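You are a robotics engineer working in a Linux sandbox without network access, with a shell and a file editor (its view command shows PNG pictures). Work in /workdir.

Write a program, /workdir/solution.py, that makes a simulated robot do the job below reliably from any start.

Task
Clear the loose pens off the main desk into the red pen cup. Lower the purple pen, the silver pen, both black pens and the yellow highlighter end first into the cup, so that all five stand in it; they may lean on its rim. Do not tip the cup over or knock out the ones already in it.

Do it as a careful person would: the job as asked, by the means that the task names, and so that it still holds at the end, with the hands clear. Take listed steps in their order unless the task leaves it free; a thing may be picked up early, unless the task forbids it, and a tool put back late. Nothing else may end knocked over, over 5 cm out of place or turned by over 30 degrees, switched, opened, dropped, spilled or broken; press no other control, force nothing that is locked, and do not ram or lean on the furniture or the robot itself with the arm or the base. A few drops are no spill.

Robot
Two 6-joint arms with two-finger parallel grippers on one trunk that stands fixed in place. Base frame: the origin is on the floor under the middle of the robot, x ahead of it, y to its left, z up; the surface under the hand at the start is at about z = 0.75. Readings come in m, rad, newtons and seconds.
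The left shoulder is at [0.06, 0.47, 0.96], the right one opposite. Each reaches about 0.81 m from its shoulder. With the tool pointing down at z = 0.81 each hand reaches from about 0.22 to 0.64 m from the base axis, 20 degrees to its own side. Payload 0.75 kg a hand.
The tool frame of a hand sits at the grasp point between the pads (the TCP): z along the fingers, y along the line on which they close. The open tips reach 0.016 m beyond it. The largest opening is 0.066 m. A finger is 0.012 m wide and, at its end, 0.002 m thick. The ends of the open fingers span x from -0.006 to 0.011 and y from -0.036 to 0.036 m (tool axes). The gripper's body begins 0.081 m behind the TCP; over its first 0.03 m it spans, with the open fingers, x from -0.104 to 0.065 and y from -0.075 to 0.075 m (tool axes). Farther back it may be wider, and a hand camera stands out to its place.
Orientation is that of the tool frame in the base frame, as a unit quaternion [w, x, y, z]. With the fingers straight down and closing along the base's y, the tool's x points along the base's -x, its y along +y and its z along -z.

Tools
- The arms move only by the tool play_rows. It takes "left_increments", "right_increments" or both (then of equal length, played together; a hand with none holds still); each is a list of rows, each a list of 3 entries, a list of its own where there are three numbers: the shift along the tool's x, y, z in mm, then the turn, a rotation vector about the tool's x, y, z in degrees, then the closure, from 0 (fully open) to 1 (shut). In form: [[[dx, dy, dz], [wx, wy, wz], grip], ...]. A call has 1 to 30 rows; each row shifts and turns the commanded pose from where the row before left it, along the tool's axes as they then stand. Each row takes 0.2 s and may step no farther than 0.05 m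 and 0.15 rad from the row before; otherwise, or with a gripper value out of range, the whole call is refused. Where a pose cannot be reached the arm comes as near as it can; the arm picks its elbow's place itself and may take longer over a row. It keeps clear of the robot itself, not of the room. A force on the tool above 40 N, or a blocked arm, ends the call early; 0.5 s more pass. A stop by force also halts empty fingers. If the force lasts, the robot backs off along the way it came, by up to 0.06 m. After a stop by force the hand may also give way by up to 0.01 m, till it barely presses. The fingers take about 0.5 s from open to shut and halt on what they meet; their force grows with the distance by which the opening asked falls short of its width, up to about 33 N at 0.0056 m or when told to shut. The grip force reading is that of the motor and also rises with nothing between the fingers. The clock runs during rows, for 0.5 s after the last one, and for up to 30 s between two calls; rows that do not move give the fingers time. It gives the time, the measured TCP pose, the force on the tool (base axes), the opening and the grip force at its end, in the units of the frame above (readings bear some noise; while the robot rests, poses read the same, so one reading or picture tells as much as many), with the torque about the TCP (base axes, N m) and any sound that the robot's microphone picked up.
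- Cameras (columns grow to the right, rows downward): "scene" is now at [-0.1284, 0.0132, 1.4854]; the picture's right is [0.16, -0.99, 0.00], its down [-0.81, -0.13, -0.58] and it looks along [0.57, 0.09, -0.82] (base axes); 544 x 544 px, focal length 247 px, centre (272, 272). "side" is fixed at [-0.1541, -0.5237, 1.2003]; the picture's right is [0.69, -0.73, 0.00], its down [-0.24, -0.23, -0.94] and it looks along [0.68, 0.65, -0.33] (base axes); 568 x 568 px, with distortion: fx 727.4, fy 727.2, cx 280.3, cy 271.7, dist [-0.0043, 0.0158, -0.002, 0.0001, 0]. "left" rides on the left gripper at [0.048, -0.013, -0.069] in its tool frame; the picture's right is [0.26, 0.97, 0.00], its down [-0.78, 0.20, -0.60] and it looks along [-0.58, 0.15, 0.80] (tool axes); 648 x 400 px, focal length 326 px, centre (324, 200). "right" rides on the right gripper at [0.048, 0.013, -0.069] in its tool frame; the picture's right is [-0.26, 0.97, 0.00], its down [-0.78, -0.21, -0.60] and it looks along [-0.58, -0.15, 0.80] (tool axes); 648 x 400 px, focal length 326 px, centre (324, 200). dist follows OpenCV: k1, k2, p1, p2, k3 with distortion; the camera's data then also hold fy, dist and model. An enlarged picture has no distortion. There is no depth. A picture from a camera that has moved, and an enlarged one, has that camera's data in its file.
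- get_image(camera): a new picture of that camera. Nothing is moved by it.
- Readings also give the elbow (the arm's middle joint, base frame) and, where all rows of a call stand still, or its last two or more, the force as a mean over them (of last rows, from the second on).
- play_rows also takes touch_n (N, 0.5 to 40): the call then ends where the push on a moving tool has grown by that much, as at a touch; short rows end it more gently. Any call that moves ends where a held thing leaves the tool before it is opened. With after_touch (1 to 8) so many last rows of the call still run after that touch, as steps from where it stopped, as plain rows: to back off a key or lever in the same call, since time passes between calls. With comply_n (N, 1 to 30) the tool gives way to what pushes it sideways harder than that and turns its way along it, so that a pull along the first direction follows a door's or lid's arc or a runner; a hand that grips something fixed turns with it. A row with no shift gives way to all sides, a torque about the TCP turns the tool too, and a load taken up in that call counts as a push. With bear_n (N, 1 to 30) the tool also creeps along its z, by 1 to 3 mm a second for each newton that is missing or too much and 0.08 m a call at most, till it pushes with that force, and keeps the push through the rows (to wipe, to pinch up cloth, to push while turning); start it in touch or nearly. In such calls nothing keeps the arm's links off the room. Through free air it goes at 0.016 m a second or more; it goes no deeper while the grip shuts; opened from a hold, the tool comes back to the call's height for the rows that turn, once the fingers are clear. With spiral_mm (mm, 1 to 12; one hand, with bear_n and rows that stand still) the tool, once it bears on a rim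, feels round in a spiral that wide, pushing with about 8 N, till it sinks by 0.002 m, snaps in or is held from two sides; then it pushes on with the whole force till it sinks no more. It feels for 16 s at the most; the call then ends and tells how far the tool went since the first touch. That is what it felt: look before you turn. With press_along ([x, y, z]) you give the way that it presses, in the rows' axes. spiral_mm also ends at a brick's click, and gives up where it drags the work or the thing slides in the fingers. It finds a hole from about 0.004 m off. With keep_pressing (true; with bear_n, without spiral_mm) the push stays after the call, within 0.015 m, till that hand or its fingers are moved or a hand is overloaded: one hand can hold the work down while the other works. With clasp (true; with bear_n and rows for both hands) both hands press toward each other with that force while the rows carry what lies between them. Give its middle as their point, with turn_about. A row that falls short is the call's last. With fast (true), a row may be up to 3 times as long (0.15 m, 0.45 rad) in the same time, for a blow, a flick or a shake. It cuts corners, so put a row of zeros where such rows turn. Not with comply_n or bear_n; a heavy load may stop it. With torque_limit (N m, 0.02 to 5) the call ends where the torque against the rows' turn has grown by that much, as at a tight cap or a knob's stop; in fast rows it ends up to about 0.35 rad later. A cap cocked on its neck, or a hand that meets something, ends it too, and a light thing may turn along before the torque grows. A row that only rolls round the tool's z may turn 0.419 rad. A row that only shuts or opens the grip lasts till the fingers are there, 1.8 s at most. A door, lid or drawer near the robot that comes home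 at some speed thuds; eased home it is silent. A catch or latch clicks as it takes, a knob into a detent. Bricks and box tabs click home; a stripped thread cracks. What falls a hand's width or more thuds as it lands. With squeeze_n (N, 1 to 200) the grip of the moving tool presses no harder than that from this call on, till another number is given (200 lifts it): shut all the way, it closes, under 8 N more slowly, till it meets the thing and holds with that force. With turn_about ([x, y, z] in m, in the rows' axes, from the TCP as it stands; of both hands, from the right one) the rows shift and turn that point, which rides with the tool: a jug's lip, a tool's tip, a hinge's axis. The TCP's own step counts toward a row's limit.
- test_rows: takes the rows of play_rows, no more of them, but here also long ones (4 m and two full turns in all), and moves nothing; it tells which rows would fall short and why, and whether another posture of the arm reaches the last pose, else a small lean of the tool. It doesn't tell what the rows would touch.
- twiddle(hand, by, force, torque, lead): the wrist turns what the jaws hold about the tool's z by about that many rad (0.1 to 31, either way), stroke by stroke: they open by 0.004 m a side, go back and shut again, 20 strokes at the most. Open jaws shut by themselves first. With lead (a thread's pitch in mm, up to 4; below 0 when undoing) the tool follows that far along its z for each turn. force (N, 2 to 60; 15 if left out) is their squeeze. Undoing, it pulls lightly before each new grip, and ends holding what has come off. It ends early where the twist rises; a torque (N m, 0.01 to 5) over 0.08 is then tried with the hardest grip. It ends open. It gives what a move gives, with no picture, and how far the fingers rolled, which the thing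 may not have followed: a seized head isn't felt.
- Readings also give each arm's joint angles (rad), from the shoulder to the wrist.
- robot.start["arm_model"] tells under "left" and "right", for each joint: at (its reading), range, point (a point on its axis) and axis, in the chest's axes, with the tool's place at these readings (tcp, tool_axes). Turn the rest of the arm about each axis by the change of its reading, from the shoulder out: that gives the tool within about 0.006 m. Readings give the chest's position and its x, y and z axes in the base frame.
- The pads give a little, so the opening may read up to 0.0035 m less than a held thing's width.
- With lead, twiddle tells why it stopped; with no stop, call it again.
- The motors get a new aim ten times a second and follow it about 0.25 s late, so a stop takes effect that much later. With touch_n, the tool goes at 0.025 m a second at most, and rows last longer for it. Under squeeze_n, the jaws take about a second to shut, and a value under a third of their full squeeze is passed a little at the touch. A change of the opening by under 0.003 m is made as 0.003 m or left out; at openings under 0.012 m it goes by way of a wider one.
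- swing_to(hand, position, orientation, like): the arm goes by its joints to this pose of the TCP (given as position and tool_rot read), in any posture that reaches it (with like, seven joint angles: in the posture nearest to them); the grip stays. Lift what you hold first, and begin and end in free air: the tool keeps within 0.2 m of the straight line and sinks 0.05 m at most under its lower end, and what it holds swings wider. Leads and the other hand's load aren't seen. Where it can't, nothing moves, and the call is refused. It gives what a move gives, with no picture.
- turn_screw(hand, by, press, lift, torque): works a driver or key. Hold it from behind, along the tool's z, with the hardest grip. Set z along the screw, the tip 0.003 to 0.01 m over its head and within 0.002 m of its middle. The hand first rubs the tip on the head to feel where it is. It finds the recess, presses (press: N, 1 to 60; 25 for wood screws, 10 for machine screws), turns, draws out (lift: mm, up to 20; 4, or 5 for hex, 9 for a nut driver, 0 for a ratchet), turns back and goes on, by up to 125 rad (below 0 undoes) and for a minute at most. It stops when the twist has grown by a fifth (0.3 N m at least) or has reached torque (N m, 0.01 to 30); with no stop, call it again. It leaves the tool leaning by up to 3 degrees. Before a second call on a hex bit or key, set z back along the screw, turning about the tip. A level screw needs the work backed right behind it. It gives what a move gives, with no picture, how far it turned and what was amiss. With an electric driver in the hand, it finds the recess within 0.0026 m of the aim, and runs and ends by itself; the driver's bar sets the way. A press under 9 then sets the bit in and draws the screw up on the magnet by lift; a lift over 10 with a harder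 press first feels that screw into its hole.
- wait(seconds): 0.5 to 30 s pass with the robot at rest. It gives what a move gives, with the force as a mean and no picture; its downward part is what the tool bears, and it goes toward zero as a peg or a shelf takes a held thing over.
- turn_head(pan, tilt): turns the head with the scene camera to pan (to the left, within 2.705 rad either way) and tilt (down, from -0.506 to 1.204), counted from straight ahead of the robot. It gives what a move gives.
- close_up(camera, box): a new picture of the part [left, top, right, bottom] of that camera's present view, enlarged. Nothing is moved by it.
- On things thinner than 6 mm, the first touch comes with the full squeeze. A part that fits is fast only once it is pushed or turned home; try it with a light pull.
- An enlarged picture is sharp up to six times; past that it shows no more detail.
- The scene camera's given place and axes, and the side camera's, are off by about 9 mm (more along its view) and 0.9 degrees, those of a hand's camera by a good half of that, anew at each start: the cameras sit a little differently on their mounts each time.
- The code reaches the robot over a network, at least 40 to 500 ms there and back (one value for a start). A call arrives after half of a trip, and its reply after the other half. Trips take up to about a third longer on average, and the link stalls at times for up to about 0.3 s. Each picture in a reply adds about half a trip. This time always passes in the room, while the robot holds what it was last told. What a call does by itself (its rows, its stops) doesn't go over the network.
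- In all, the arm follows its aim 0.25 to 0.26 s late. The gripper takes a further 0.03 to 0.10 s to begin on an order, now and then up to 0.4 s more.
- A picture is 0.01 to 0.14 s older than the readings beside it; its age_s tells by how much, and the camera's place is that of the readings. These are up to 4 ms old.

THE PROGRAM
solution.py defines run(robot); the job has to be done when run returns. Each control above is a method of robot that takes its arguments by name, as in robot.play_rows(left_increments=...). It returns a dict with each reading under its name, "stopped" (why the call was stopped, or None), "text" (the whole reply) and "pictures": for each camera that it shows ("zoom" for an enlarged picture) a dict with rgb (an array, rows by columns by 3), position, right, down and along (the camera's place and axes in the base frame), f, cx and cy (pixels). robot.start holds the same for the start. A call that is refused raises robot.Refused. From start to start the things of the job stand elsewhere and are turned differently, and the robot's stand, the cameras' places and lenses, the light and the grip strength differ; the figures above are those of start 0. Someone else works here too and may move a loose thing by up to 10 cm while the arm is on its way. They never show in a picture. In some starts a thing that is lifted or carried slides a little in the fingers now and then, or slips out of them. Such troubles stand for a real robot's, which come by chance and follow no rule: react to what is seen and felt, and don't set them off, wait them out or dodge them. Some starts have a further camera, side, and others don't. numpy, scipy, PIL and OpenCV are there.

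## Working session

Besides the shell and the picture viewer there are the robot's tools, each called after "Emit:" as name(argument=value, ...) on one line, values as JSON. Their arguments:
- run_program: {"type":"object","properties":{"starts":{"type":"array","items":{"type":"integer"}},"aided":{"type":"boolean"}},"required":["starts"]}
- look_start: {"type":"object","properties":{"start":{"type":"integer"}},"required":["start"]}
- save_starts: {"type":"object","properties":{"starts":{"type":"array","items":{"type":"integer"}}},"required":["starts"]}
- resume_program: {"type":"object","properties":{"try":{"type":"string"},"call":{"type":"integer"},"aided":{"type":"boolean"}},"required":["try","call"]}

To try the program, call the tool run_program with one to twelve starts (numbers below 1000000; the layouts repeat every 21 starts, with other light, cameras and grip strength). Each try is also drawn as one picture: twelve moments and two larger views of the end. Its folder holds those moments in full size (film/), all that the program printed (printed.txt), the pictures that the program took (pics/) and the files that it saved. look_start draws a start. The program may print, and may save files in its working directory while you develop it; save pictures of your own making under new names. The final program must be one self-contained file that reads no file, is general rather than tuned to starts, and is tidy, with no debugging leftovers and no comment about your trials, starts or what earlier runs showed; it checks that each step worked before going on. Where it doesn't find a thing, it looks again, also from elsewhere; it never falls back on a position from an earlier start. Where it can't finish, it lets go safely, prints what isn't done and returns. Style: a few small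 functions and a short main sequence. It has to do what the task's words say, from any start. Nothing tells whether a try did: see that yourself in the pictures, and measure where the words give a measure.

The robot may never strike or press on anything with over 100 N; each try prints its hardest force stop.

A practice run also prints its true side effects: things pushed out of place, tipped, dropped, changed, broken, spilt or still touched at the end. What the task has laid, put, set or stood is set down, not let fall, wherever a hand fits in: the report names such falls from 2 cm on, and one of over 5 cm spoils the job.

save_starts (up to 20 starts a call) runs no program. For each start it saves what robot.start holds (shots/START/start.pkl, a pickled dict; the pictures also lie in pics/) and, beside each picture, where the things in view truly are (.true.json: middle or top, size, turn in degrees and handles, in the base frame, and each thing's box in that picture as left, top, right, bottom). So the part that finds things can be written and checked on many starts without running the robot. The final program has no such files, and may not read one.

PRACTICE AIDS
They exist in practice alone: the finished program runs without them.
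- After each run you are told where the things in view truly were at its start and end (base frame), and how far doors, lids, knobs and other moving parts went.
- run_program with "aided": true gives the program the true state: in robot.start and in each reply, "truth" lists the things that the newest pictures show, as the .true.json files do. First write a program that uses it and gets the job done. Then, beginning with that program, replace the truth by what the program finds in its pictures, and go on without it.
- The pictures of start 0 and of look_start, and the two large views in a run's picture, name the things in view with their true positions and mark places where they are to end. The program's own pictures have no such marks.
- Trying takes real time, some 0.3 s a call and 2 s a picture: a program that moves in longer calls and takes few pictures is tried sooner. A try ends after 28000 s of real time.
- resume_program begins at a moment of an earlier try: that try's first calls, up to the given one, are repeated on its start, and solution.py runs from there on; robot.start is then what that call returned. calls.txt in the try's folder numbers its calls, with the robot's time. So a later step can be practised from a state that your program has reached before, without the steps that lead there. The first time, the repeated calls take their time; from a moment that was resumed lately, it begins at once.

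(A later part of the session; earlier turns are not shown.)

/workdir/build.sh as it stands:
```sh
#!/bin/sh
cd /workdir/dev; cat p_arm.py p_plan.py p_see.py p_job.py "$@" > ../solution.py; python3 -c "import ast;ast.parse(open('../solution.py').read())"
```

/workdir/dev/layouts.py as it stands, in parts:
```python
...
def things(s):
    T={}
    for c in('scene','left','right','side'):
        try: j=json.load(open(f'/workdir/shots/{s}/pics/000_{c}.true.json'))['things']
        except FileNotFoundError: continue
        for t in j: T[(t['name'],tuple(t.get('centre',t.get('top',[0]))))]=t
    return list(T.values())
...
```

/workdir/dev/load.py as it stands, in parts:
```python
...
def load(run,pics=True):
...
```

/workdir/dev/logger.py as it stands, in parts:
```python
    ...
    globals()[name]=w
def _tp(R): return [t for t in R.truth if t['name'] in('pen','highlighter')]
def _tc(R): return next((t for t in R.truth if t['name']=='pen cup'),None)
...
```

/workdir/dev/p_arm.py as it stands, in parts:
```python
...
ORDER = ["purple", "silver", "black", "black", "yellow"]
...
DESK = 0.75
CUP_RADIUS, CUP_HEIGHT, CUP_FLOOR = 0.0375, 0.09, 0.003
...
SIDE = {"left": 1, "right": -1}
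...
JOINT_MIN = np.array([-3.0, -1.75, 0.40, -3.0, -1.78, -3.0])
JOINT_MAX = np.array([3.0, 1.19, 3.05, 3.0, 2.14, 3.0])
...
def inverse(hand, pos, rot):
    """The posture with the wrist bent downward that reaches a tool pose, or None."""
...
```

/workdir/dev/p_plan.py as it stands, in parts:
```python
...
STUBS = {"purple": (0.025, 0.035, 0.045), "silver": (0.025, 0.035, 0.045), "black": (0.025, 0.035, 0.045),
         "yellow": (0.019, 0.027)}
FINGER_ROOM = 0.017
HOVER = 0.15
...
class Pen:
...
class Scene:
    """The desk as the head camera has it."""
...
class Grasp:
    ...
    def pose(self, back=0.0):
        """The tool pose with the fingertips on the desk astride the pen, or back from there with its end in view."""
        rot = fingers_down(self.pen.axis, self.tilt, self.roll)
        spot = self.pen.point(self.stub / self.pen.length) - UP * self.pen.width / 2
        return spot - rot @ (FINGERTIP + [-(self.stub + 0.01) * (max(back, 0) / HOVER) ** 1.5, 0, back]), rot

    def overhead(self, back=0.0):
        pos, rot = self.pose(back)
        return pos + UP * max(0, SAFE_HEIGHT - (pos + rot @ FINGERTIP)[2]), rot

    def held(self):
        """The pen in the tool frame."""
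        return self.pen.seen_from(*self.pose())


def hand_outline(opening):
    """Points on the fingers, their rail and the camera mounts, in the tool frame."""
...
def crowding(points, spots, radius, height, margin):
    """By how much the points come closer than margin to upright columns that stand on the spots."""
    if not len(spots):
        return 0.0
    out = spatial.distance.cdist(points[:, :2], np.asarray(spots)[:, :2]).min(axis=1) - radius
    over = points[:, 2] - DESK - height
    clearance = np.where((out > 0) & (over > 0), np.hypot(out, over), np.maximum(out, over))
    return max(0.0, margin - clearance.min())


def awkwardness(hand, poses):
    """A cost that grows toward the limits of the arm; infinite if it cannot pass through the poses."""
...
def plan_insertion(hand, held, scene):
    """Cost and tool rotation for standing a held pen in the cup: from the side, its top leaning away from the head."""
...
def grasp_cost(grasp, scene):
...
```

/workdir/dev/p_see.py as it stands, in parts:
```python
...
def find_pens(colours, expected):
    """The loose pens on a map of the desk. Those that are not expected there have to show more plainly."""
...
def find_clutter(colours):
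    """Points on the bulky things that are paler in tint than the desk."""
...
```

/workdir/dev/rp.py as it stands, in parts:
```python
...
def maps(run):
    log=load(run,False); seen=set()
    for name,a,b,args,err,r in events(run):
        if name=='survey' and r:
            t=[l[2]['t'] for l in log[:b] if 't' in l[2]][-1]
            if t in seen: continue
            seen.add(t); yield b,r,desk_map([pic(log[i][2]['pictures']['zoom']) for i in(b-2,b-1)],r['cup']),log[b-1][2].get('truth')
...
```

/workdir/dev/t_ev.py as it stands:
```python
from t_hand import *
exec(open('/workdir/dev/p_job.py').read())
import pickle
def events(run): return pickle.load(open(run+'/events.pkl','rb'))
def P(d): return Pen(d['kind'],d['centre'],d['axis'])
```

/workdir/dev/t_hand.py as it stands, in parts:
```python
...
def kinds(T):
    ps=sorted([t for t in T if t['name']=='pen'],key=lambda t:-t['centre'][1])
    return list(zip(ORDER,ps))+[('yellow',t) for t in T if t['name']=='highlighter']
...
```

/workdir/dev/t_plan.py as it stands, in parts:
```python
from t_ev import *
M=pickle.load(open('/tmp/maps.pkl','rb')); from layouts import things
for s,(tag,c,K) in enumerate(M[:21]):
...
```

```bash
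cd /workdir/dev; cat > t_p6.py <<'E'
from t_ev import *
M=pickle.load(open('/tmp/maps.pkl','rb')); from layouts import things
s=int(sys.argv[1]); kind=sys.argv[2]
tag,c,K=M[s]; c=np.float32(c); pens=find_pens(c,ORDER); K=[Pen(*k) for k in K]; T=things(s)
off=K[0].centre-kinds(T)[0][1]['centre']; cup=np.array([t['centre'] for t in T if t['name']=='pen cup'][0])+off; cup[2]=DESK
sc=Scene(cup,[p for p in pens if ORDER.index(p.kind)>=ORDER.index(kind)],find_clutter(c),None)
print('cup',cup,[ (p.kind,p.centre.round(3),p.axis.round(2)) for p in pens if p.kind==kind])
print([(t['name'],np.round(t['centre'],3),t.get('size')) for t in T if t['name'] not in('pen','highlighter')])
O=[]
for pen,hand,way,tilt in product(sc.pens,SIDE,(1,-1),np.radians([10,20,30,38])):
    if pen.kind==kind:
        gs=[Grasp(hand,replace(pen,axis=way*pen.axis),stub,tilt,roll) for stub in STUBS[kind] for roll in np.radians([0,-7,7,-13,13])]
        sh=plan_insertion(hand,gs[0].held(),sc)[0]/2
        O+=[(sh+grasp_cost(g,sc),sh,way,g) for g in gs]
O.sort(key=lambda o:o[0])
for c,sh,way,g in O[:25]:
    pos,rot=g.pose(); outline=hand_outline(g.pen.width+FINGER_ROOM); pts=np.vstack([outline@rot.T+p for p in(pos,pos-0.025*rot[:,2],pos-0.08*rot[:,2])])
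    c1=0.1-crowding(pts,[sc.cup],CUP_RADIUS,CUP_HEIGHT,0.1); c2=0.1-crowding(pts,sc.clutter,0,0.042,0.1)
    poses = [g.overhead(HOVER), g.pose(HOVER), g.pose(0.06), g.pose(-0.015), g.overhead()]
    J=np.array([inverse(g.hand,*p) for p in poses])
    print(f'{c:.1f} sh {sh:.1f} {g.hand} way {way} s{g.stub*1e3:.0f} t{np.degrees(g.tilt):.0f} r{np.degrees(g.roll):.0f} cup {c1*1e3:.0f} clut {c2*1e3:.0f} awk {awkwardness(g.hand,poses):.1f}', np.minimum(J-JOINT_MIN,JOINT_MAX-J).min(0).round(2))
E
python3 t_p6.py 19 purple
```

```text
cup [0.562 0.041 0.75 ] [('purple', array([0.553, 0.245, 0.755]), array([0.03, 1.  , 0.  ]))]Traceback (most recent call last):
  File "/workdir/dev/t_p6.py", line 8, in <module>
    print([(t['name'],np.round(t['centre'],3),t.get('size')) for t in T if t['name'] not in('pen','highlighter')])
                               ~^^^^^^^^^^
KeyError: 'centre'
```

```bash
cd /workdir/dev; sed -i "s/np.round(t\['centre'\],3),t.get('size')) for t in T if t\['name'\] not in('pen','highlighter')/np.round(t['centre'],3),t.get('size')) for t in T if 'centre' in t and t['name'] not in('pen','highlighter')/" t_p6.py; python3 t_p6.py 19 purple; ls ../shots/19 ../shots/19/pics 2>/dev/null | head -20
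```

```text
cup [0.562 0.041 0.75 ] [('purple', array([0.553, 0.245, 0.755]), array([0.03, 1.  , 0.  ]))]
[('pen cup', array([0.568, 0.041, 0.795]), [0.076, 0.074, 0.09]), ('cable tray box', array([0.465, 0.398, 0.771]), [0.295, 0.11, 0.042])]
9.0 sh 0.4 left way -1 s25 t30 r0 cup 100 clut 0 awk 0.0 [2.83 0.33 0.83 2.35 0.73 1.16]
9.1 sh 0.0 left way -1 s25 t20 r0 cup 100 clut 1 awk 0.0 [2.76 0.34 0.77 2.57 0.77 1.34]
9.4 sh 0.7 left way 1 s25 t10 r-13 cup 48 clut 35 awk 0.0 [2.28 0.27 0.51 2.67 0.69 0.67]
9.5 sh 0.6 left way -1 s25 t38 r0 cup 100 clut 1 awk 0.0 [2.87 0.3  0.84 2.18 0.68 1.02]
9.6 sh 0.4 left way -1 s25 t30 r-7 cup 100 clut 1 awk 0.0 [2.83 0.26 0.58 2.4  0.53 1.28]
9.6 sh 0.0 left way -1 s25 t20 r7 cup 100 clut 2 awk 0.0 [2.76 0.4  0.93 2.53 0.97 1.25]
9.7 sh 0.4 left way -1 s35 t30 r0 cup 100 clut 1 awk 0.0 [2.81 0.32 0.83 2.35 0.73 1.15]
9.7 sh 0.7 left way 1 s25 t10 r-7 cup 47 clut 41 awk 2.4 [2.32 0.21 0.14 2.76 0.45 0.78]
9.8 sh 0.4 left way -1 s25 t30 r7 cup 100 clut 0 awk 0.0 [2.82 0.38 0.97 2.27 0.91 1.02]
9.8 sh 0.0 left way -1 s25 t20 r-7 cup 100 clut 1 awk 0.0 [2.77 0.27 0.53 2.59 0.53 1.43]
10.2 sh 0.0 left way -1 s35 t20 r0 cup 100 clut 2 awk 0.0 [2.75 0.34 0.75 2.57 0.77 1.34]
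10.3 sh 0.6 left way -1 s25 t38 r7 cup 100 clut 1 awk 0.0 [2.86 0.35 1.   2.09 0.83 0.85]
10.4 sh 0.7 left way 1 s35 t10 r-13 cup 58 clut 29 awk 0.0 [2.28 0.29 0.51 2.67 0.69 0.67]
10.5 sh 0.7 left way -1 s25 t10 r0 cup 100 clut 0 awk 0.0 [2.7  0.33 0.69 2.79 0.74 1.53]
10.5 sh 0.4 left way -1 s35 t30 r7 cup 100 clut 2 awk 0.0 [2.8  0.38 0.97 2.27 0.91 1.01]
10.5 sh 0.4 left way -1 s35 t30 r-7 cup 100 clut 1 awk 0.0 [2.81 0.26 0.59 2.39 0.54 1.28]
10.5 sh 0.6 left way -1 s25 t38 r-7 cup 100 clut 2 awk 0.0 [2.88 0.24 0.61 2.25 0.51 1.16]
10.6 sh 0.6 left way -1 s35 t38 r0 cup 100 clut 1 awk 0.0 [2.85 0.3  0.84 2.18 0.68 1.01]
10.6 sh 0.0 left way -1 s35 t20 r7 cup 100 clut 2 awk 0.0 [2.74 0.4  0.91 2.53 0.97 1.25]
10.6 sh 0.4 left way -1 s45 t30 r0 cup 100 clut 0 awk 0.0 [2.79 0.32 0.82 2.35 0.74 1.15]
10.7 sh 0.7 left way 1 s35 t10 r-7 cup 57 clut 31 awk 2.5 [2.32 0.23 0.14 2.76 0.45 0.78]
11.0 sh 0.0 left way -1 s45 t20 r0 cup 100 clut 1 awk 0.0 [2.73 0.33 0.74 2.57 0.77 1.34]
11.1 sh 0.0 left way -1 s35 t20 r-7 cup 100 clut 2 awk 0.0 [2.76 0.26 0.53 2.59 0.54 1.42]
11.4 sh 0.7 left way -1 s25 t10 r7 cup 100 clut 1 awk 0.0 [2.69 0.4  0.86 2.81 0.93 1.5 ]
11.4 sh 0.6 left way -1 s35 t38 r-7 cup 100 clut 1 awk 0.0 [2.86 0.24 0.62 2.24 0.52 1.16]
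../shots/19:
pics
start.pkl

../shots/19/pics:
000_left.json
000_left.png
000_left.true.json
000_right.json
000_right.png
000_right.true.json
000_scene.json
000_scene.png
000_scene.true.json
000_side.json
000_side.png
000_side.true.json
```

```bash
cd /workdir/dev; python3 - <<'E'
p='p_plan.py'; s=open(p).read()
s=s.replace('''    """By how much the points come closer than margin to upright columns that stand on the spots."""''','''    """By how much the points come closer than margin to upright columns on the spots; a touch counts far more."""''')
s=s.replace('''    clearance = np.where((out > 0) & (over > 0), np.hypot(out, over), np.maximum(out, over))
    return max(0.0, margin - clearance.min())''','''    clearance = np.where((out > 0) & (over > 0), np.hypot(out, over), np.maximum(out, over)).min()
    return max(0.0, margin - clearance) + 4 * max(0.0, margin / 4 - clearance)''')
open(p,'w').write(s)
E
cd ..; ./build.sh logger.py; cd dev; python3 t_p6.py 19 purple | sed -n 3,7p; python3 t_p6.py 16 silver | sed -n 1,12p;  python3 t_p6.py 20 yellow | sed -n 1,10p
```

```text
9.4 sh 0.7 left way 1 s25 t10 r-13 cup 48 clut 35 awk 0.0 [2.28 0.27 0.51 2.67 0.69 0.67]
9.7 sh 0.7 left way 1 s25 t10 r-7 cup 47 clut 41 awk 2.4 [2.32 0.21 0.14 2.76 0.45 0.78]
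10.4 sh 0.7 left way 1 s35 t10 r-13 cup 58 clut 29 awk 0.0 [2.28 0.29 0.51 2.67 0.69 0.67]
10.7 sh 0.7 left way 1 s35 t10 r-7 cup 57 clut 31 awk 2.5 [2.32 0.23 0.14 2.76 0.45 0.78]
11.4 sh 0.7 left way 1 s45 t10 r-13 cup 68 clut 2 awk 0.0 [2.28 0.3  0.5  2.67 0.69 0.67]
cup [0.477 0.07  0.75 ] [('silver', array([0.534, 0.142, 0.755]), array([1.  , 0.07, 0.  ]))]
[('pen cup', array([0.47 , 0.064, 0.795]), [0.076, 0.074, 0.09]), ('cable tray box', array([0.465, 0.398, 0.771]), [0.295, 0.11, 0.042])]
32.1 sh 0.0 left way 1 s25 t38 r-13 cup -64 clut 55 awk 0.8 [1.99 0.46 0.91 1.6  1.48 0.8 ]
42.7 sh 0.0 left way 1 s25 t38 r-7 cup -98 clut 61 awk 0.0 [1.95 0.44 1.02 1.8  1.35 1.04]
44.5 sh 0.0 left way 1 s25 t20 r-13 cup -67 clut 53 awk 0.2 [2.23 0.45 1.06 2.8  1.28 1.98]
46.3 sh 0.7 left way 1 s25 t10 r-13 cup -67 clut 54 awk 0.0 [2.34 0.4  0.9  2.9  1.07 2.28]
46.9 sh 0.0 left way 1 s25 t30 r-13 cup -85 clut 53 awk 1.1 [2.1  0.46 1.   2.19 1.45 1.4 ]
47.8 sh 0.7 left way 1 s35 t10 r-13 cup -69 clut 53 awk 0.0 [2.34 0.38 0.85 2.9  1.05 2.28]
48.4 sh 0.0 left way 1 s35 t38 r-13 cup -90 clut 54 awk 0.8 [1.99 0.44 0.92 1.64 1.48 0.83]
49.3 sh 0.0 left way 1 s35 t20 r-13 cup -83 clut 53 awk 0.0 [2.23 0.43 1.02 2.8  1.27 1.97]
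52.3 sh 0.0 left way 1 s35 t38 r-7 cup -95 clut 60 awk 0.0 [1.95 0.43 1.02 1.83 1.35 1.03]
52.3 sh 0.0 left way 1 s25 t30 r-7 cup -93 clut 62 awk 0.0 [2.05 0.44 1.11 2.24 1.32 1.47]
cup [ 0.433 -0.039  0.75 ] [('yellow', array([ 0.495, -0.143,  0.755]), array([-1.  ,  0.07,  0.  ]))]
[('pen cup', array([ 0.423, -0.039,  0.795]), [0.076, 0.074, 0.09]), ('monitor lead', array([ 0.665, -0.207,  0.782]), None), ('cable tray box', array([0.415, 0.348, 0.771]), [0.295, 0.11, 0.042])]
11.9 sh 0.0 right way -1 s19 t38 r13 cup -24 clut 100 awk 0.5 [1.91 0.5  0.85 1.46 1.44 0.6 ]
15.5 sh 0.0 right way -1 s19 t30 r13 cup -32 clut 100 awk 1.2 [2.03 0.52 0.92 1.98 1.47 1.15]
16.3 sh 0.0 right way -1 s27 t38 r13 cup -35 clut 100 awk 0.6 [1.91 0.49 0.85 1.48 1.44 0.63]
16.5 sh 1.1 right way -1 s19 t10 r13 cup -32 clut 100 awk 0.0 [2.3  0.47 1.06 2.91 1.14 2.24]
17.0 sh 0.3 right way -1 s19 t20 r13 cup -47 clut 100 awk 0.7 [2.18 0.51 1.06 2.72 1.32 1.89]
17.1 sh 0.3 right way -1 s27 t20 r13 cup -56 clut 100 awk 0.6 [2.18 0.49 1.06 2.75 1.32 1.89]
18.7 sh 0.0 right way -1 s27 t30 r13 cup -52 clut 100 awk 1.2 [2.03 0.5  0.92 2.02 1.47 1.2 ]
18.9 sh 1.1 right way -1 s27 t10 r13 cup -30 clut 100 awk 0.0 [2.3  0.45 1.03 2.91 1.12 2.24]
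```

Emit:
run_program(starts=[126,128,130,136,141,163,145,146], aided=true)

```text
start 126: the program ran to its end; ended at 523 s after 274 calls; force stops 0; side effects: none; picture: runs/016_start126/film.png
truly, at the start (base frame, m): pen middle [0.49, 0.186, 0.755], turned -154.0 degrees; red pen cup top [0.543, 0.026, 0.753], turned 44.0 degrees; pen middle [0.45, 0.11, 0.755], turned 0.0 degrees; pen middle [0.478, -0.154, 0.755], turned -6.0 degrees; pen cup middle [0.543, 0.026, 0.795], turned 44.0 degrees; pen middle [0.435, -0.215, 0.755], turned 165.0 degrees; highlighter middle [0.392, -0.06, 0.757], turned 107.0 degrees; cable tray box middle [0.465, 0.398, 0.771], turned -91.0 degrees
truly, at the end (base frame, m): pen middle [0.547, 0.009, 0.816], turned -27.0 degrees; red pen cup top [0.543, 0.026, 0.753], turned 44.0 degrees; pen middle [0.559, 0.03, 0.816], turned 149.0 degrees; pen middle [0.56, 0.014, 0.82], turned 154.0 degrees; pen cup middle [0.543, 0.026, 0.795], turned 44.0 degrees; pen middle [0.522, 0.042, 0.824], turned 134.0 degrees; highlighter middle [0.392, -0.06, 0.757], turned 107.0 degrees; cable tray box middle [0.465, 0.398, 0.771], turned -91.0 degrees; monitor arm elbow middle [0.758, -0.485, 1.02], turned to 0.0 degrees (shut -30.0, open 20.0); cat figure middle [0.69, 0.445, 0.797], turned -90.0 degrees; desk bowl middle [0.69, 0.455, 0.785], turned -90.0 degrees
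truly, parts that move: monitor arm elbow turns from -30 (shut) to 20 (open) degrees: 0 at the start, 0 to 0 on the way, 0 at the end; desk monitor turns from -25 (shut) to 25 (open) degrees: 0 at the start, 0 to 0 on the way, 0 at the end
yellow: the red outline is not that of the upright cup
yellow: the red outline is not that of the upright cup
yellow: the red outline is not that of the upright cup
yellow: the red outline is not that of the upright cup
yellow: the red outline is not that of the upright cup
yellow: the red outline is not that of the upright cup
Not in the cup: yellow

start 128: the program ran to its end; ended at 590 s after 317 calls; force stops 0; side effects: none; picture: runs/016_start128/film.png
truly, at the start (base frame, m): pen middle [0.642, 0.196, 0.755], turned -4.0 degrees; red pen cup top [0.544, 0.029, 0.753], turned -50.0 degrees; pen middle [0.476, 0.125, 0.755], turned 4.0 degrees; pen middle [0.615, -0.175, 0.755], turned -174.0 degrees; pen cup middle [0.544, 0.029, 0.795], turned -50.0 degrees; pen middle [0.603, -0.223, 0.755], turned -7.0 degrees; highlighter middle [0.57, -0.08, 0.757], turned -143.0 degrees; cable tray box middle [0.515, 0.398, 0.771], turned -91.0 degrees
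truly, at the end (base frame, m): pen middle [0.571, 0.017, 0.817], turned 177.0 degrees; red pen cup top [0.56, 0.03, 0.753], turned -46.0 degrees; pen middle [0.58, 0.028, 0.82], turned 172.0 degrees; pen middle [0.553, 0.05, 0.82], turned 71.0 degrees; pen cup middle [0.56, 0.03, 0.795], turned -46.0 degrees; pen middle [0.603, -0.223, 0.755], turned -7.0 degrees; highlighter middle [0.561, 0.035, 0.813], turned -124.0 degrees; cable tray box middle [0.515, 0.398, 0.771], turned -91.0 degrees
truly, parts that move: desk monitor turns from -25 (shut) to 25 (open) degrees: 0 at the start, 0 to 0 on the way, 0 at the end; monitor arm elbow turns from -30 (shut) to 20 (open) degrees: 0 at the start, 0 to 0 on the way, 0 at the end
black: the red outline is not that of the upright cup
black: the red outline is not that of the upright cup
black: the red outline is not that of the upright cup
black: the red outline is not that of the upright cup
black: the red outline is not that of the upright cup
black: the red outline is not that of the upright cup
yellow: the red outline is not that of the upright cup
yellow: the red outline is not that of the upright cup
Not in the cup: black

start 130: the program ran to its end; ended at 787 s after 387 calls; force stops 0; side effects: none; picture: runs/016_start130/film.png
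truly, at the start (base frame, m): pen middle [0.518, 0.114, 0.755], turned 108.0 degrees; red pen cup top [0.446, -0.021, 0.753], turned -150.0 degrees; pen middle [0.411, 0.078, 0.755], turned -154.0 degrees; pen middle [0.424, -0.195, 0.755], turned -9.0 degrees; pen cup middle [0.446, -0.021, 0.795], turned -150.0 degrees; pen middle [0.395, -0.258, 0.755], turned -162.0 degrees; highlighter middle [0.382, -0.123, 0.757], turned 21.0 degrees; cable tray box middle [0.415, 0.348, 0.771], turned -91.0 degrees; monitor lead middle [0.665, -0.207, 0.782]
truly, at the end (base frame, m): pen middle [0.483, -0.021, 0.817], turned -27.0 degrees; red pen cup top [0.466, -0.029, 0.753], turned -151.0 degrees; pen middle [0.472, -0.045, 0.816], turned -22.0 degrees; pen middle [0.484, -0.041, 0.82], turned 172.0 degrees; pen cup middle [0.466, -0.029, 0.795], turned -151.0 degrees; pen middle [0.478, -0.033, 0.82], turned -6.0 degrees; highlighter middle [0.456, -0.034, 0.813], turned 121.0 degrees; cable tray box middle [0.415, 0.348, 0.771], turned -91.0 degrees; cat figure middle [0.64, 0.395, 0.797], turned -90.0 degrees; desk bowl middle [0.64, 0.405, 0.785], turned -90.0 degrees; monitor arm elbow middle [0.708, -0.535, 1.02], turned to 0.0 degrees (shut -30.0, open 20.0); monitor lead middle [0.665, -0.207, 0.782]; desk monitor middle [0.817, -0.369, 1.023], turned to 0.0 degrees (shut -25.0, open 25.0)
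truly, parts that move: monitor arm elbow turns from -30 (shut) to 20 (open) degrees: 0 at the start, 0 to 0 on the way, 0 at the end; desk monitor turns from -25 (shut) to 25 (open) degrees: 0 at the start, 0 to 0 on the way, 0 at the end
purple: stopped in row 6 (left hand): the held thing left the tool; the commanded pose is now the measured one
black: stopped in row 7 (right hand): the held thing left the tool; the commanded pose is now the measured one
All five pens stand in the cup.

start 136: the program ran to its end; ended at 726 s after 426 calls; force stops 0; side effects: none; picture: runs/016_start136/film.png
truly, at the start (base frame, m): pen middle [0.556, 0.133, 0.755], turned 138.0 degrees; red pen cup top [0.483, -0.017, 0.753], turned -40.0 degrees; pen middle [0.393, 0.003, 0.755], turned -98.0 degrees; pen middle [0.46, -0.2, 0.755], turned 0.0 degrees; pen cup middle [0.483, -0.017, 0.795], turned -40.0 degrees; pen middle [0.444, -0.268, 0.755], turned 8.0 degrees; highlighter middle [0.449, -0.169, 0.757], turned 5.0 degrees; cable tray box middle [0.465, 0.348, 0.771], turned -91.0 degrees
truly, at the end (base frame, m): pen middle [0.505, -0.027, 0.817], turned -29.0 degrees; red pen cup top [0.489, -0.033, 0.753], turned -43.0 degrees; pen middle [0.498, -0.052, 0.818], turned -10.0 degrees; pen middle [0.482, -0.054, 0.819], turned 133.0 degrees; pen cup middle [0.489, -0.033, 0.795], turned -43.0 degrees; pen middle [0.507, -0.039, 0.821], turned 154.0 degrees; highlighter middle [0.491, -0.034, 0.813], turned -171.0 degrees; cable tray box middle [0.465, 0.348, 0.771], turned -91.0 degrees; cat figure middle [0.69, 0.395, 0.797], turned -90.0 degrees; desk bowl middle [0.69, 0.405, 0.785], turned -90.0 degrees; monitor arm elbow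 middle [0.758, -0.535, 1.02], turned to 0.0 degrees (shut -30.0, open 20.0); monitor lead middle [0.715, -0.207, 0.782]
truly, parts that move: monitor arm elbow turns from -30 (shut) to 20 (open) degrees: 0 at the start, 0 to 0 on the way, 0 at the end; desk monitor turns from -25 (shut) to 25 (open) degrees: 0 at the start, 0 to 0 on the way, 0 at the end
silver: the pen is not where it was
yellow: the pen does not go down into the cup
All five pens stand in the cup.

start 141: the program ran to its end; ended at 501 s after 293 calls; force stops 0; side effects: none; picture: runs/016_start141/film.png
truly, at the start (base frame, m): pen middle [0.51, 0.173, 0.755], turned -151.0 degrees; red pen cup top [0.472, 0.037, 0.753], turned -29.0 degrees; pen middle [0.45, 0.11, 0.755], turned 0.0 degrees; pen middle [0.535, -0.151, 0.755], turned -5.0 degrees; pen cup middle [0.472, 0.037, 0.795], turned -29.0 degrees; pen middle [0.468, -0.229, 0.755], turned -14.0 degrees; highlighter middle [0.462, -0.087, 0.757], turned 3.0 degrees; monitor lead middle [0.715, -0.157, 0.782]
truly, at the end (base frame, m): pen middle [0.483, 0.015, 0.817], turned 167.0 degrees; red pen cup top [0.475, 0.033, 0.753], turned -27.0 degrees; pen middle [0.489, 0.04, 0.816], turned 166.0 degrees; pen middle [0.489, 0.027, 0.821], turned -159.0 degrees; pen cup middle [0.475, 0.033, 0.795], turned -27.0 degrees; pen middle [0.494, 0.019, 0.821], turned -157.0 degrees; highlighter middle [0.473, 0.033, 0.814], turned -168.0 degrees; cable tray box middle [0.465, 0.398, 0.771], turned -91.0 degrees; monitor arm elbow middle [0.758, -0.485, 1.02], turned to 0.0 degrees (shut -30.0, open 20.0); cat figure middle [0.69, 0.445, 0.797], turned -90.0 degrees; desk bowl middle [0.69, 0.455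, 0.785], turned -90.0 degrees
truly, parts that move: monitor arm elbow turns from -30 (shut) to 20 (open) degrees: 0 at the start, 0 to 0 on the way, 0 at the end; desk monitor turns from -25 (shut) to 25 (open) degrees: 0 at the start, 0 to 0 on the way, 0 at the end
All five pens stand in the cup.

start 163: the program ran to its end; ended at 594 s after 339 calls; force stops 0; side effects: none; picture: runs/016_start163/film.png
truly, at the start (base frame, m): pen middle [0.478, 0.18, 0.755], turned -172.0 degrees; red pen cup top [0.47, 0.064, 0.753], turned -106.0 degrees; pen middle [0.529, 0.134, 0.755], turned -175.0 degrees; pen middle [0.421, -0.137, 0.755], turned -9.0 degrees; pen cup middle [0.47, 0.064, 0.795], turned -106.0 degrees; pen middle [0.482, -0.214, 0.755], turned -169.0 degrees; highlighter middle [0.472, -0.047, 0.757], turned -6.0 degrees; cable tray box middle [0.465, 0.398, 0.771], turned -91.0 degrees; monitor lead middle [0.715, -0.157, 0.782]
truly, at the end (base frame, m): pen middle [0.493, 0.052, 0.817], turned 2.0 degrees; red pen cup top [0.481, 0.066, 0.753], turned -106.0 degrees; pen middle [0.496, 0.082, 0.821], turned 13.0 degrees; pen middle [0.503, 0.075, 0.822], turned -172.0 degrees; pen cup middle [0.481, 0.066, 0.795], turned -106.0 degrees; pen middle [0.502, 0.065, 0.82], turned 0.0 degrees; highlighter middle [0.485, 0.063, 0.812], turned 177.0 degrees; cable tray box middle [0.465, 0.398, 0.771], turned -91.0 degrees; monitor arm elbow middle [0.758, -0.485, 1.02], turned to 0.0 degrees (shut -30.0, open 20.0); cat figure middle [0.69, 0.445, 0.797], turned -90.0 degrees; desk bowl middle [0.69, 0.455, 0.785], turned -90.0 degrees
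truly, parts that move: monitor arm elbow turns from -30 (shut) to 20 (open) degrees: 0 at the start, 0 to 0 on the way, 0 at the end; desk monitor turns from -25 (shut) to 25 (open) degrees: 0 at the start, 0 to 0 on the way, 0 at the end
purple: stopped in row 7 (left hand): the held thing left the tool; the commanded pose is now the measured one
All five pens stand in the cup.

start 145: the program ran to its end; ended at 1192 s after 590 calls; force stops 2, the hardest at 40 N; side effects: none; picture: runs/016_start145/film.png
truly, at the start (base frame, m): pen middle [0.562, 0.242, 0.755], turned 91.0 degrees; red pen cup top [0.568, 0.041, 0.753], turned -165.0 degrees; pen middle [0.427, 0.105, 0.755], turned -132.0 degrees; pen middle [0.441, -0.159, 0.755], turned 147.0 degrees; pen cup middle [0.568, 0.041, 0.795], turned -165.0 degrees; pen middle [0.445, -0.225, 0.755], turned 2.0 degrees; highlighter middle [0.496, -0.072, 0.757], turned 170.0 degrees; cable tray box middle [0.465, 0.398, 0.771], turned -91.0 degrees
truly, at the end (base frame, m): pen middle [0.607, 0.029, 0.818], turned 167.0 degrees; red pen cup top [0.589, 0.033, 0.753], turned -164.0 degrees; pen middle [0.464, 0.119, 0.755], turned -135.0 degrees; pen middle [0.435, -0.171, 0.755], turned 152.0 degrees; pen cup middle [0.589, 0.033, 0.795], turned -164.0 degrees; pen middle [0.445, -0.225, 0.755], turned 2.0 degrees; highlighter middle [0.589, 0.029, 0.811], turned 2.0 degrees; monitor lead middle [0.715, -0.157, 0.782]; cable tray box middle [0.465, 0.398, 0.771], turned -91.0 degrees; cat figure middle [0.69, 0.445, 0.797], turned -90.0 degrees; monitor arm elbow middle [0.758, -0.485, 1.02], turned to 0.0 degrees (shut -30.0, open 20.0); desk bowl middle [0.69, 0.455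, 0.785], turned -90.0 degrees; keyboard middle [0.805, -0.255, 0.761], turned 90.0 degrees
truly, parts that move: monitor arm elbow turns from -30 (shut) to 20 (open) degrees: 0 at the start, 0 to 0 on the way, 0 at the end; desk monitor turns from -25 (shut) to 25 (open) degrees: 0 at the start, 0 to 0 on the way, 0 at the end
silver: out of reach
silver: the red outline is not that of the upright cup
silver: stopped in row 8 (left hand): the held thing left the tool; the commanded pose is now the measured one
silver: out of reach
silver: the fingers did not close on the pen
silver: the red outline is not that of the upright cup
black: the red outline is not that of the upright cup
black: the red outline is not that of the upright cup
black: the red outline is not that of the upright cup
black: the red outline is not that of the upright cup
black: the red outline is not that of the upright cup
black: the fingers did not close on the pen
black: stopped in row 3 (left hand): the force on the tool passed its limit at 40 N (the readings are from after the stop); the commanded pose is now the measured one
black: the red outline is not that of the upright cup
black: the red outline is not that of the upright cup
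black: the red outline is not that of the upright cup
black: the red outline is not that of the upright cup
black: the red outline is not that of the upright cup
yellow: the red outline is not that of the upright cup
yellow: stopped in row 17 (left hand): the force on the tool passed its limit at 40 N (the readings are from after the stop); the commanded pose is now the measured one
yellow: out of reach
yellow: the pen does not stay in its place
Not in the cup: silver, black, black

start 146: the program ran to its end; ended at 522 s after 318 calls; force stops 0; side effects: none; picture: runs/016_start146/film.png
truly, at the start (base frame, m): pen middle [0.384, 0.108, 0.755], turned -16.0 degrees; red pen cup top [0.423, -0.039, 0.753], turned -139.0 degrees; pen middle [0.399, 0.055, 0.755], turned 175.0 degrees; pen middle [0.385, -0.204, 0.755], turned -176.0 degrees; pen cup middle [0.423, -0.039, 0.795], turned -139.0 degrees; pen middle [0.509, -0.301, 0.755], turned 151.0 degrees; highlighter middle [0.487, -0.143, 0.757], turned 174.0 degrees; cable tray box middle [0.415, 0.348, 0.771], turned -91.0 degrees; monitor arm elbow middle [0.708, -0.535, 1.02], turned to 0.0 degrees (shut -30.0, open 20.0); monitor lead middle [0.665, -0.207, 0.782]; desk monitor middle [0.817, -0.369, 1.023], turned to 0.0 degrees (shut -25.0, open 25.0)
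truly, at the end (base frame, m): pen middle [0.425, -0.019, 0.818], turned -154.0 degrees; red pen cup top [0.422, -0.039, 0.753], turned -139.0 degrees; pen middle [0.442, -0.04, 0.817], turned 48.0 degrees; pen middle [0.431, -0.054, 0.818], turned -44.0 degrees; pen cup middle [0.422, -0.039, 0.795], turned -139.0 degrees; pen middle [0.443, -0.022, 0.824], turned 22.0 degrees; highlighter middle [0.417, -0.055, 0.813], turned -19.0 degrees; cable tray box middle [0.415, 0.348, 0.771], turned -91.0 degrees; cat figure middle [0.64, 0.395, 0.797], turned -90.0 degrees; desk bowl middle [0.64, 0.405, 0.785], turned -90.0 degrees; monitor arm elbow middle [0.708, -0.535, 1.02], turned to 0.0 degrees (shut -30.0, open 20.0); monitor lead middle [0.665, -0.207, 0.782]; desk monitor middle [0.817, -0.369, 1.023], turned to 0.0 degrees (shut -25.0, open 25.0)
truly, parts that move: monitor arm elbow turns from -30 (shut) to 20 (open) degrees: 0 at the start, 0 to 0 on the way, 0 at the end; desk monitor turns from -25 (shut) to 25 (open) degrees: 0 at the start, 0 to 0 on the way, 0 at the end
All five pens stand in the cup.
```

```bash
cd /workdir; cat dev/rp.py dev/t_c2.py | head -70; for s in 126 128; do echo == $s; tail -n 22 runs/016_start$s/dbg.txt | cut -c1-220; done
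```

```text
"""Replay helpers on logged runs."""
from t_ev import *
import glob,types
from PIL import Image
def pic(p): return develop({**{k:(np.array(v) if isinstance(v,list) else v) for k,v in p.items()},'rgb':np.array(Image.open(p['file']).convert('RGB'))})
def maps(run):
    log=load(run,False); seen=set()
    for name,a,b,args,err,r in events(run):
        if name=='survey' and r:
            t=[l[2]['t'] for l in log[:b] if 't' in l[2]][-1]
            if t in seen: continue
            seen.add(t); yield b,r,desk_map([pic(log[i][2]['pictures']['zoom']) for i in(b-2,b-1)],r['cup']),log[b-1][2].get('truth')
def show(c): return np.nan_to_num(np.exp(c)-12).clip(0,255).astype(np.uint8)[::-1,::-1,::-1].copy()
def grey(e): return np.repeat(np.uint8(np.nan_to_num(np.float32(e))*255)[::-1,::-1,None],3,2)
def hand_views(run):
    log=load(run,False); arms={h:types.SimpleNamespace(hand=h,mount_votes=0.0) for h in SIDE}; ev={a-1:(args,err,r) for name,a,b,args,err,r in events(run) if name=='trace_lying'}; k=-1
    for i,(name,kw,r,n) in enumerate(log):
        if 'left_position' in r:
            for h,a in arms.items():
                w,x,y,z=r[h+'_tool_rot']; a.pos=np.array(r[h+'_position']); a.rot=Rotation.from_quat([x,y,z,w]).as_matrix(); a.gap=r[h+'_finger_gap']
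        if i: k+=len(r['pictures'])
        if name=='get_image' and kw['camera'] in SIDE:
            h=kw['camera']; yield k,n['tag'],align_to_fingers(pic(r['pictures'][h]),arms[h]),arms[h],ev.get(i)
from rp import *
import os
if not os.path.exists('/tmp/cups.pkl'):
    D=[]
    for run in sorted(glob.glob('../runs/01[45]_*')):
        log=load(run,False)
        for i,(name,kw,r,n) in enumerate(log):
            if name=='close_up' and (n['tag'] in('insert','sight_held','rehearse') or (n['tag']=='survey' and log[i-1][3]['tag']!='survey')):
                p=pic(r['pictures']['zoom']); tc=[t['centre'] for t in r['truth'] if t['name']=='pen cup']
                try: px=red_pixels(p)
                except Trouble: print(run,i,'none'); continue
                D.append((run[-3:]+run[9:11],i,n['tag'],{k:v for k,v in p.items() if k not in('rgb','log')},(px@RING[:,:2].T).max(0)+np.abs(RING[:,:2]).max(1)/2,len(px),np.array(tc[0])))
    pickle.dump(D,open('/tmp/cups.pkl','wb'))
D=pickle.load(open('/tmp/cups.pkl','rb'))
def fit(p,ext,n,use,loss):
    def mis(c): return ((project(p,np.append(c,DESK)+cylinder(CUP_RADIUS,CUP_HEIGHT))@RING[:,:2].T).max(0)-ext)[use]
    f=optimize.least_squares(mis,optimize.least_squares(mis,WORK_AREA[:2]).x,loss=loss,f_scale=0.5,x_scale=0.01)
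    return f.x,np.median(np.abs(f.fun))/np.sqrt(n)
for name,use,loss in(('all',RING[:,1]>-2,'soft_l1'),('cauchy',RING[:,1]>-2,'cauchy'),('low',RING[:,1]>-0.2,'soft_l1')):
    E={};Q=[]
    for run,i,tag,p,ext,n,tc in D:
        c,q=fit(p,ext,n,use,loss); E.setdefault(run,[]).append(c-tc[:2]); Q.append(q)
    e=np.vstack([np.array(v)-np.median(v,axis=0) for v in E.values()])*1e3
    print(name,len(e),'dev',np.percentile(np.abs(e),[50,95,99,100],axis=0).round(1).T.tolist(),'q',np.percentile(Q,[50,95,99,100]).round(3),{k:(np.median(v,axis=0)[0]*1e3).round() .item() for k,v in E.items()})
== 126
  !stow call 232 pic 59: the red outline is not that of the upright cup
SURVEY t 424 cup [530, 18] y true [543, 26] [([4, -17], 0), ([16, 4], 1), ([17, -12], 1), ([-21, 16], 1)]
PLAN yellow left stub 19 tilt 30 roll 0 at [ 0.358 -0.007] az -72 cost 4.2 call 238
   lift [105, 0]  !rehearse call 239 pic 64: the red outline is not that of the upright cup
  !stow call 239 pic 64: the red outline is not that of the upright cup
SURVEY t 443 cup [530, 18] y true [543, 26] [([4, -17], 0), ([16, 4], 1), ([17, -12], 1), ([-21, 16], 1)]
PLAN yellow right stub 19 tilt 38 roll 0 at [ 0.396 -0.121] az 108 cost 4.0 call 245
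   lift [150, -40]  !rehearse call 247 pic 69: the red outline is not that of the upright cup
  !stow call 247 pic 69: the red outline is not that of the upright cup
SURVEY t 464 cup [529, 19] y true [543, 26] [([4, -17], 0), ([16, 4], 1), ([17, -12], 1), ([-21, 16], 1)]
PLAN yellow left stub 19 tilt 20 roll 0 at [ 0.358 -0.007] az -72 cost 4.4 call 254
   lift [105, 40]  !rehearse call 255 pic 74: the red outline is not that of the upright cup
  !stow call 255 pic 74: the red outline is not that of the upright cup
SURVEY t 483 cup [530, 18] y true [543, 26] [([4, -17], 0), ([16, 4], 1), ([17, -12], 1), ([-21, 16], 1)]
PLAN yellow right stub 19 tilt 30 roll 0 at [ 0.396 -0.121] az 108 cost 3.5 call 261
   lift [150, -80]  !rehearse call 262 pic 79: the red outline is not that of the upright cup
  !stow call 262 pic 79: the red outline is not that of the upright cup
SURVEY t 503 cup [530, 19] y true [543, 26] [([4, -17], 0), ([16, 4], 1), ([17, -12], 1), ([-21, 16], 1)]
PLAN yellow left stub 19 tilt 30 roll 0 at [ 0.358 -0.007] az -72 cost 4.2 call 268
   lift [105, 0]  !rehearse call 269 pic 84: the red outline is not that of the upright cup
  !stow call 269 pic 84: the red outline is not that of the upright cup
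SURVEY t 522 cup [530, 18] y true [543, 26] [([4, -17], 0), ([16, 4], 1), ([17, -12], 1), ([-21, 16], 1)]
== 128
PLAN black right stub 25 tilt 38 roll 0 at [ 0.537 -0.196] az -8 cost 4.9 call 221
   lift [35, 0]  !rehearse call 225 pic 75: the red outline is not that of the upright cup
  !stow call 225 pic 75: the red outline is not that of the upright cup
SURVEY t 420 cup [563, 41] yb true [559, 26] [([11, -9], 0), ([13, 9], 0), ([-10, 3], 1)]
PLAN black right stub 25 tilt 30 roll 0 at [ 0.537 -0.196] az -8 cost 4.3 call 231
   lift [32, 0]  !rehearse call 232 pic 80: the red outline is not that of the upright cup
  !stow call 232 pic 80: the red outline is not that of the upright cup
SURVEY t 440 cup [563, 41] yb true [559, 26] [([11, -9], 0), ([13, 9], 0), ([-10, 3], 1)]
PLAN yellow right stub 19 tilt 30 roll 0 at [ 0.52  -0.101] az 36 cost 4.0 call 238
   lift [58, 0]  !rehearse call 242 pic 87: the red outline is not that of the upright cup
  !stow call 242 pic 87: the red outline is not that of the upright cup
SURVEY t 461 cup [563, 41] yb true [559, 26] [([11, -9], 0), ([13, 9], 0), ([-10, 3], 1)]
PLAN yellow right stub 19 tilt 20 roll 0 at [ 0.52  -0.101] az 36 cost 4.5 call 248
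   lift [55, -80]  !rehearse call 252 pic 94: the red outline is not that of the upright cup
  !stow call 252 pic 94: the red outline is not that of the upright cup
SURVEY t 483 cup [563, 41] yb true [559, 26] [([11, -9], 0), ([13, 9], 0), ([-10, 3], 1)]
PLAN yellow right stub 19 tilt 30 roll 0 at [ 0.52  -0.101] az 36 cost 4.0 call 258
   lift [58, 0]   offset [-18, -4, 0] p101
 |p103 0.86[-4, -25] -0d |p104 0.83[-3, -10] -0d |p105 0.75[4, -2] 3d |p106 0.66[1, 1] -0d |down -3 [1, 4, -3] F-5 |p107 0.54[7, 1] -0d |seat [0.1, 0.2, 0.2] F8 gap 0.0139
   p108 held 0.96 d [1, 9, 1] tip [32, -52, 160] axis [ 0.03  0.07 -1.  ] err [4, -1, -5]
 |down -3 [0, 0, -4] F-4 |released [([11, -13], 0), ([20, -2], 0), ([-7, 20], 1), ([1, 6], 1)]
SURVEY t 588 cup [564, 45] b true [560, 30] [([11, -13], 0), ([20, -2], 0), ([-7, 20], 1), ([1, 5], 1)]
```

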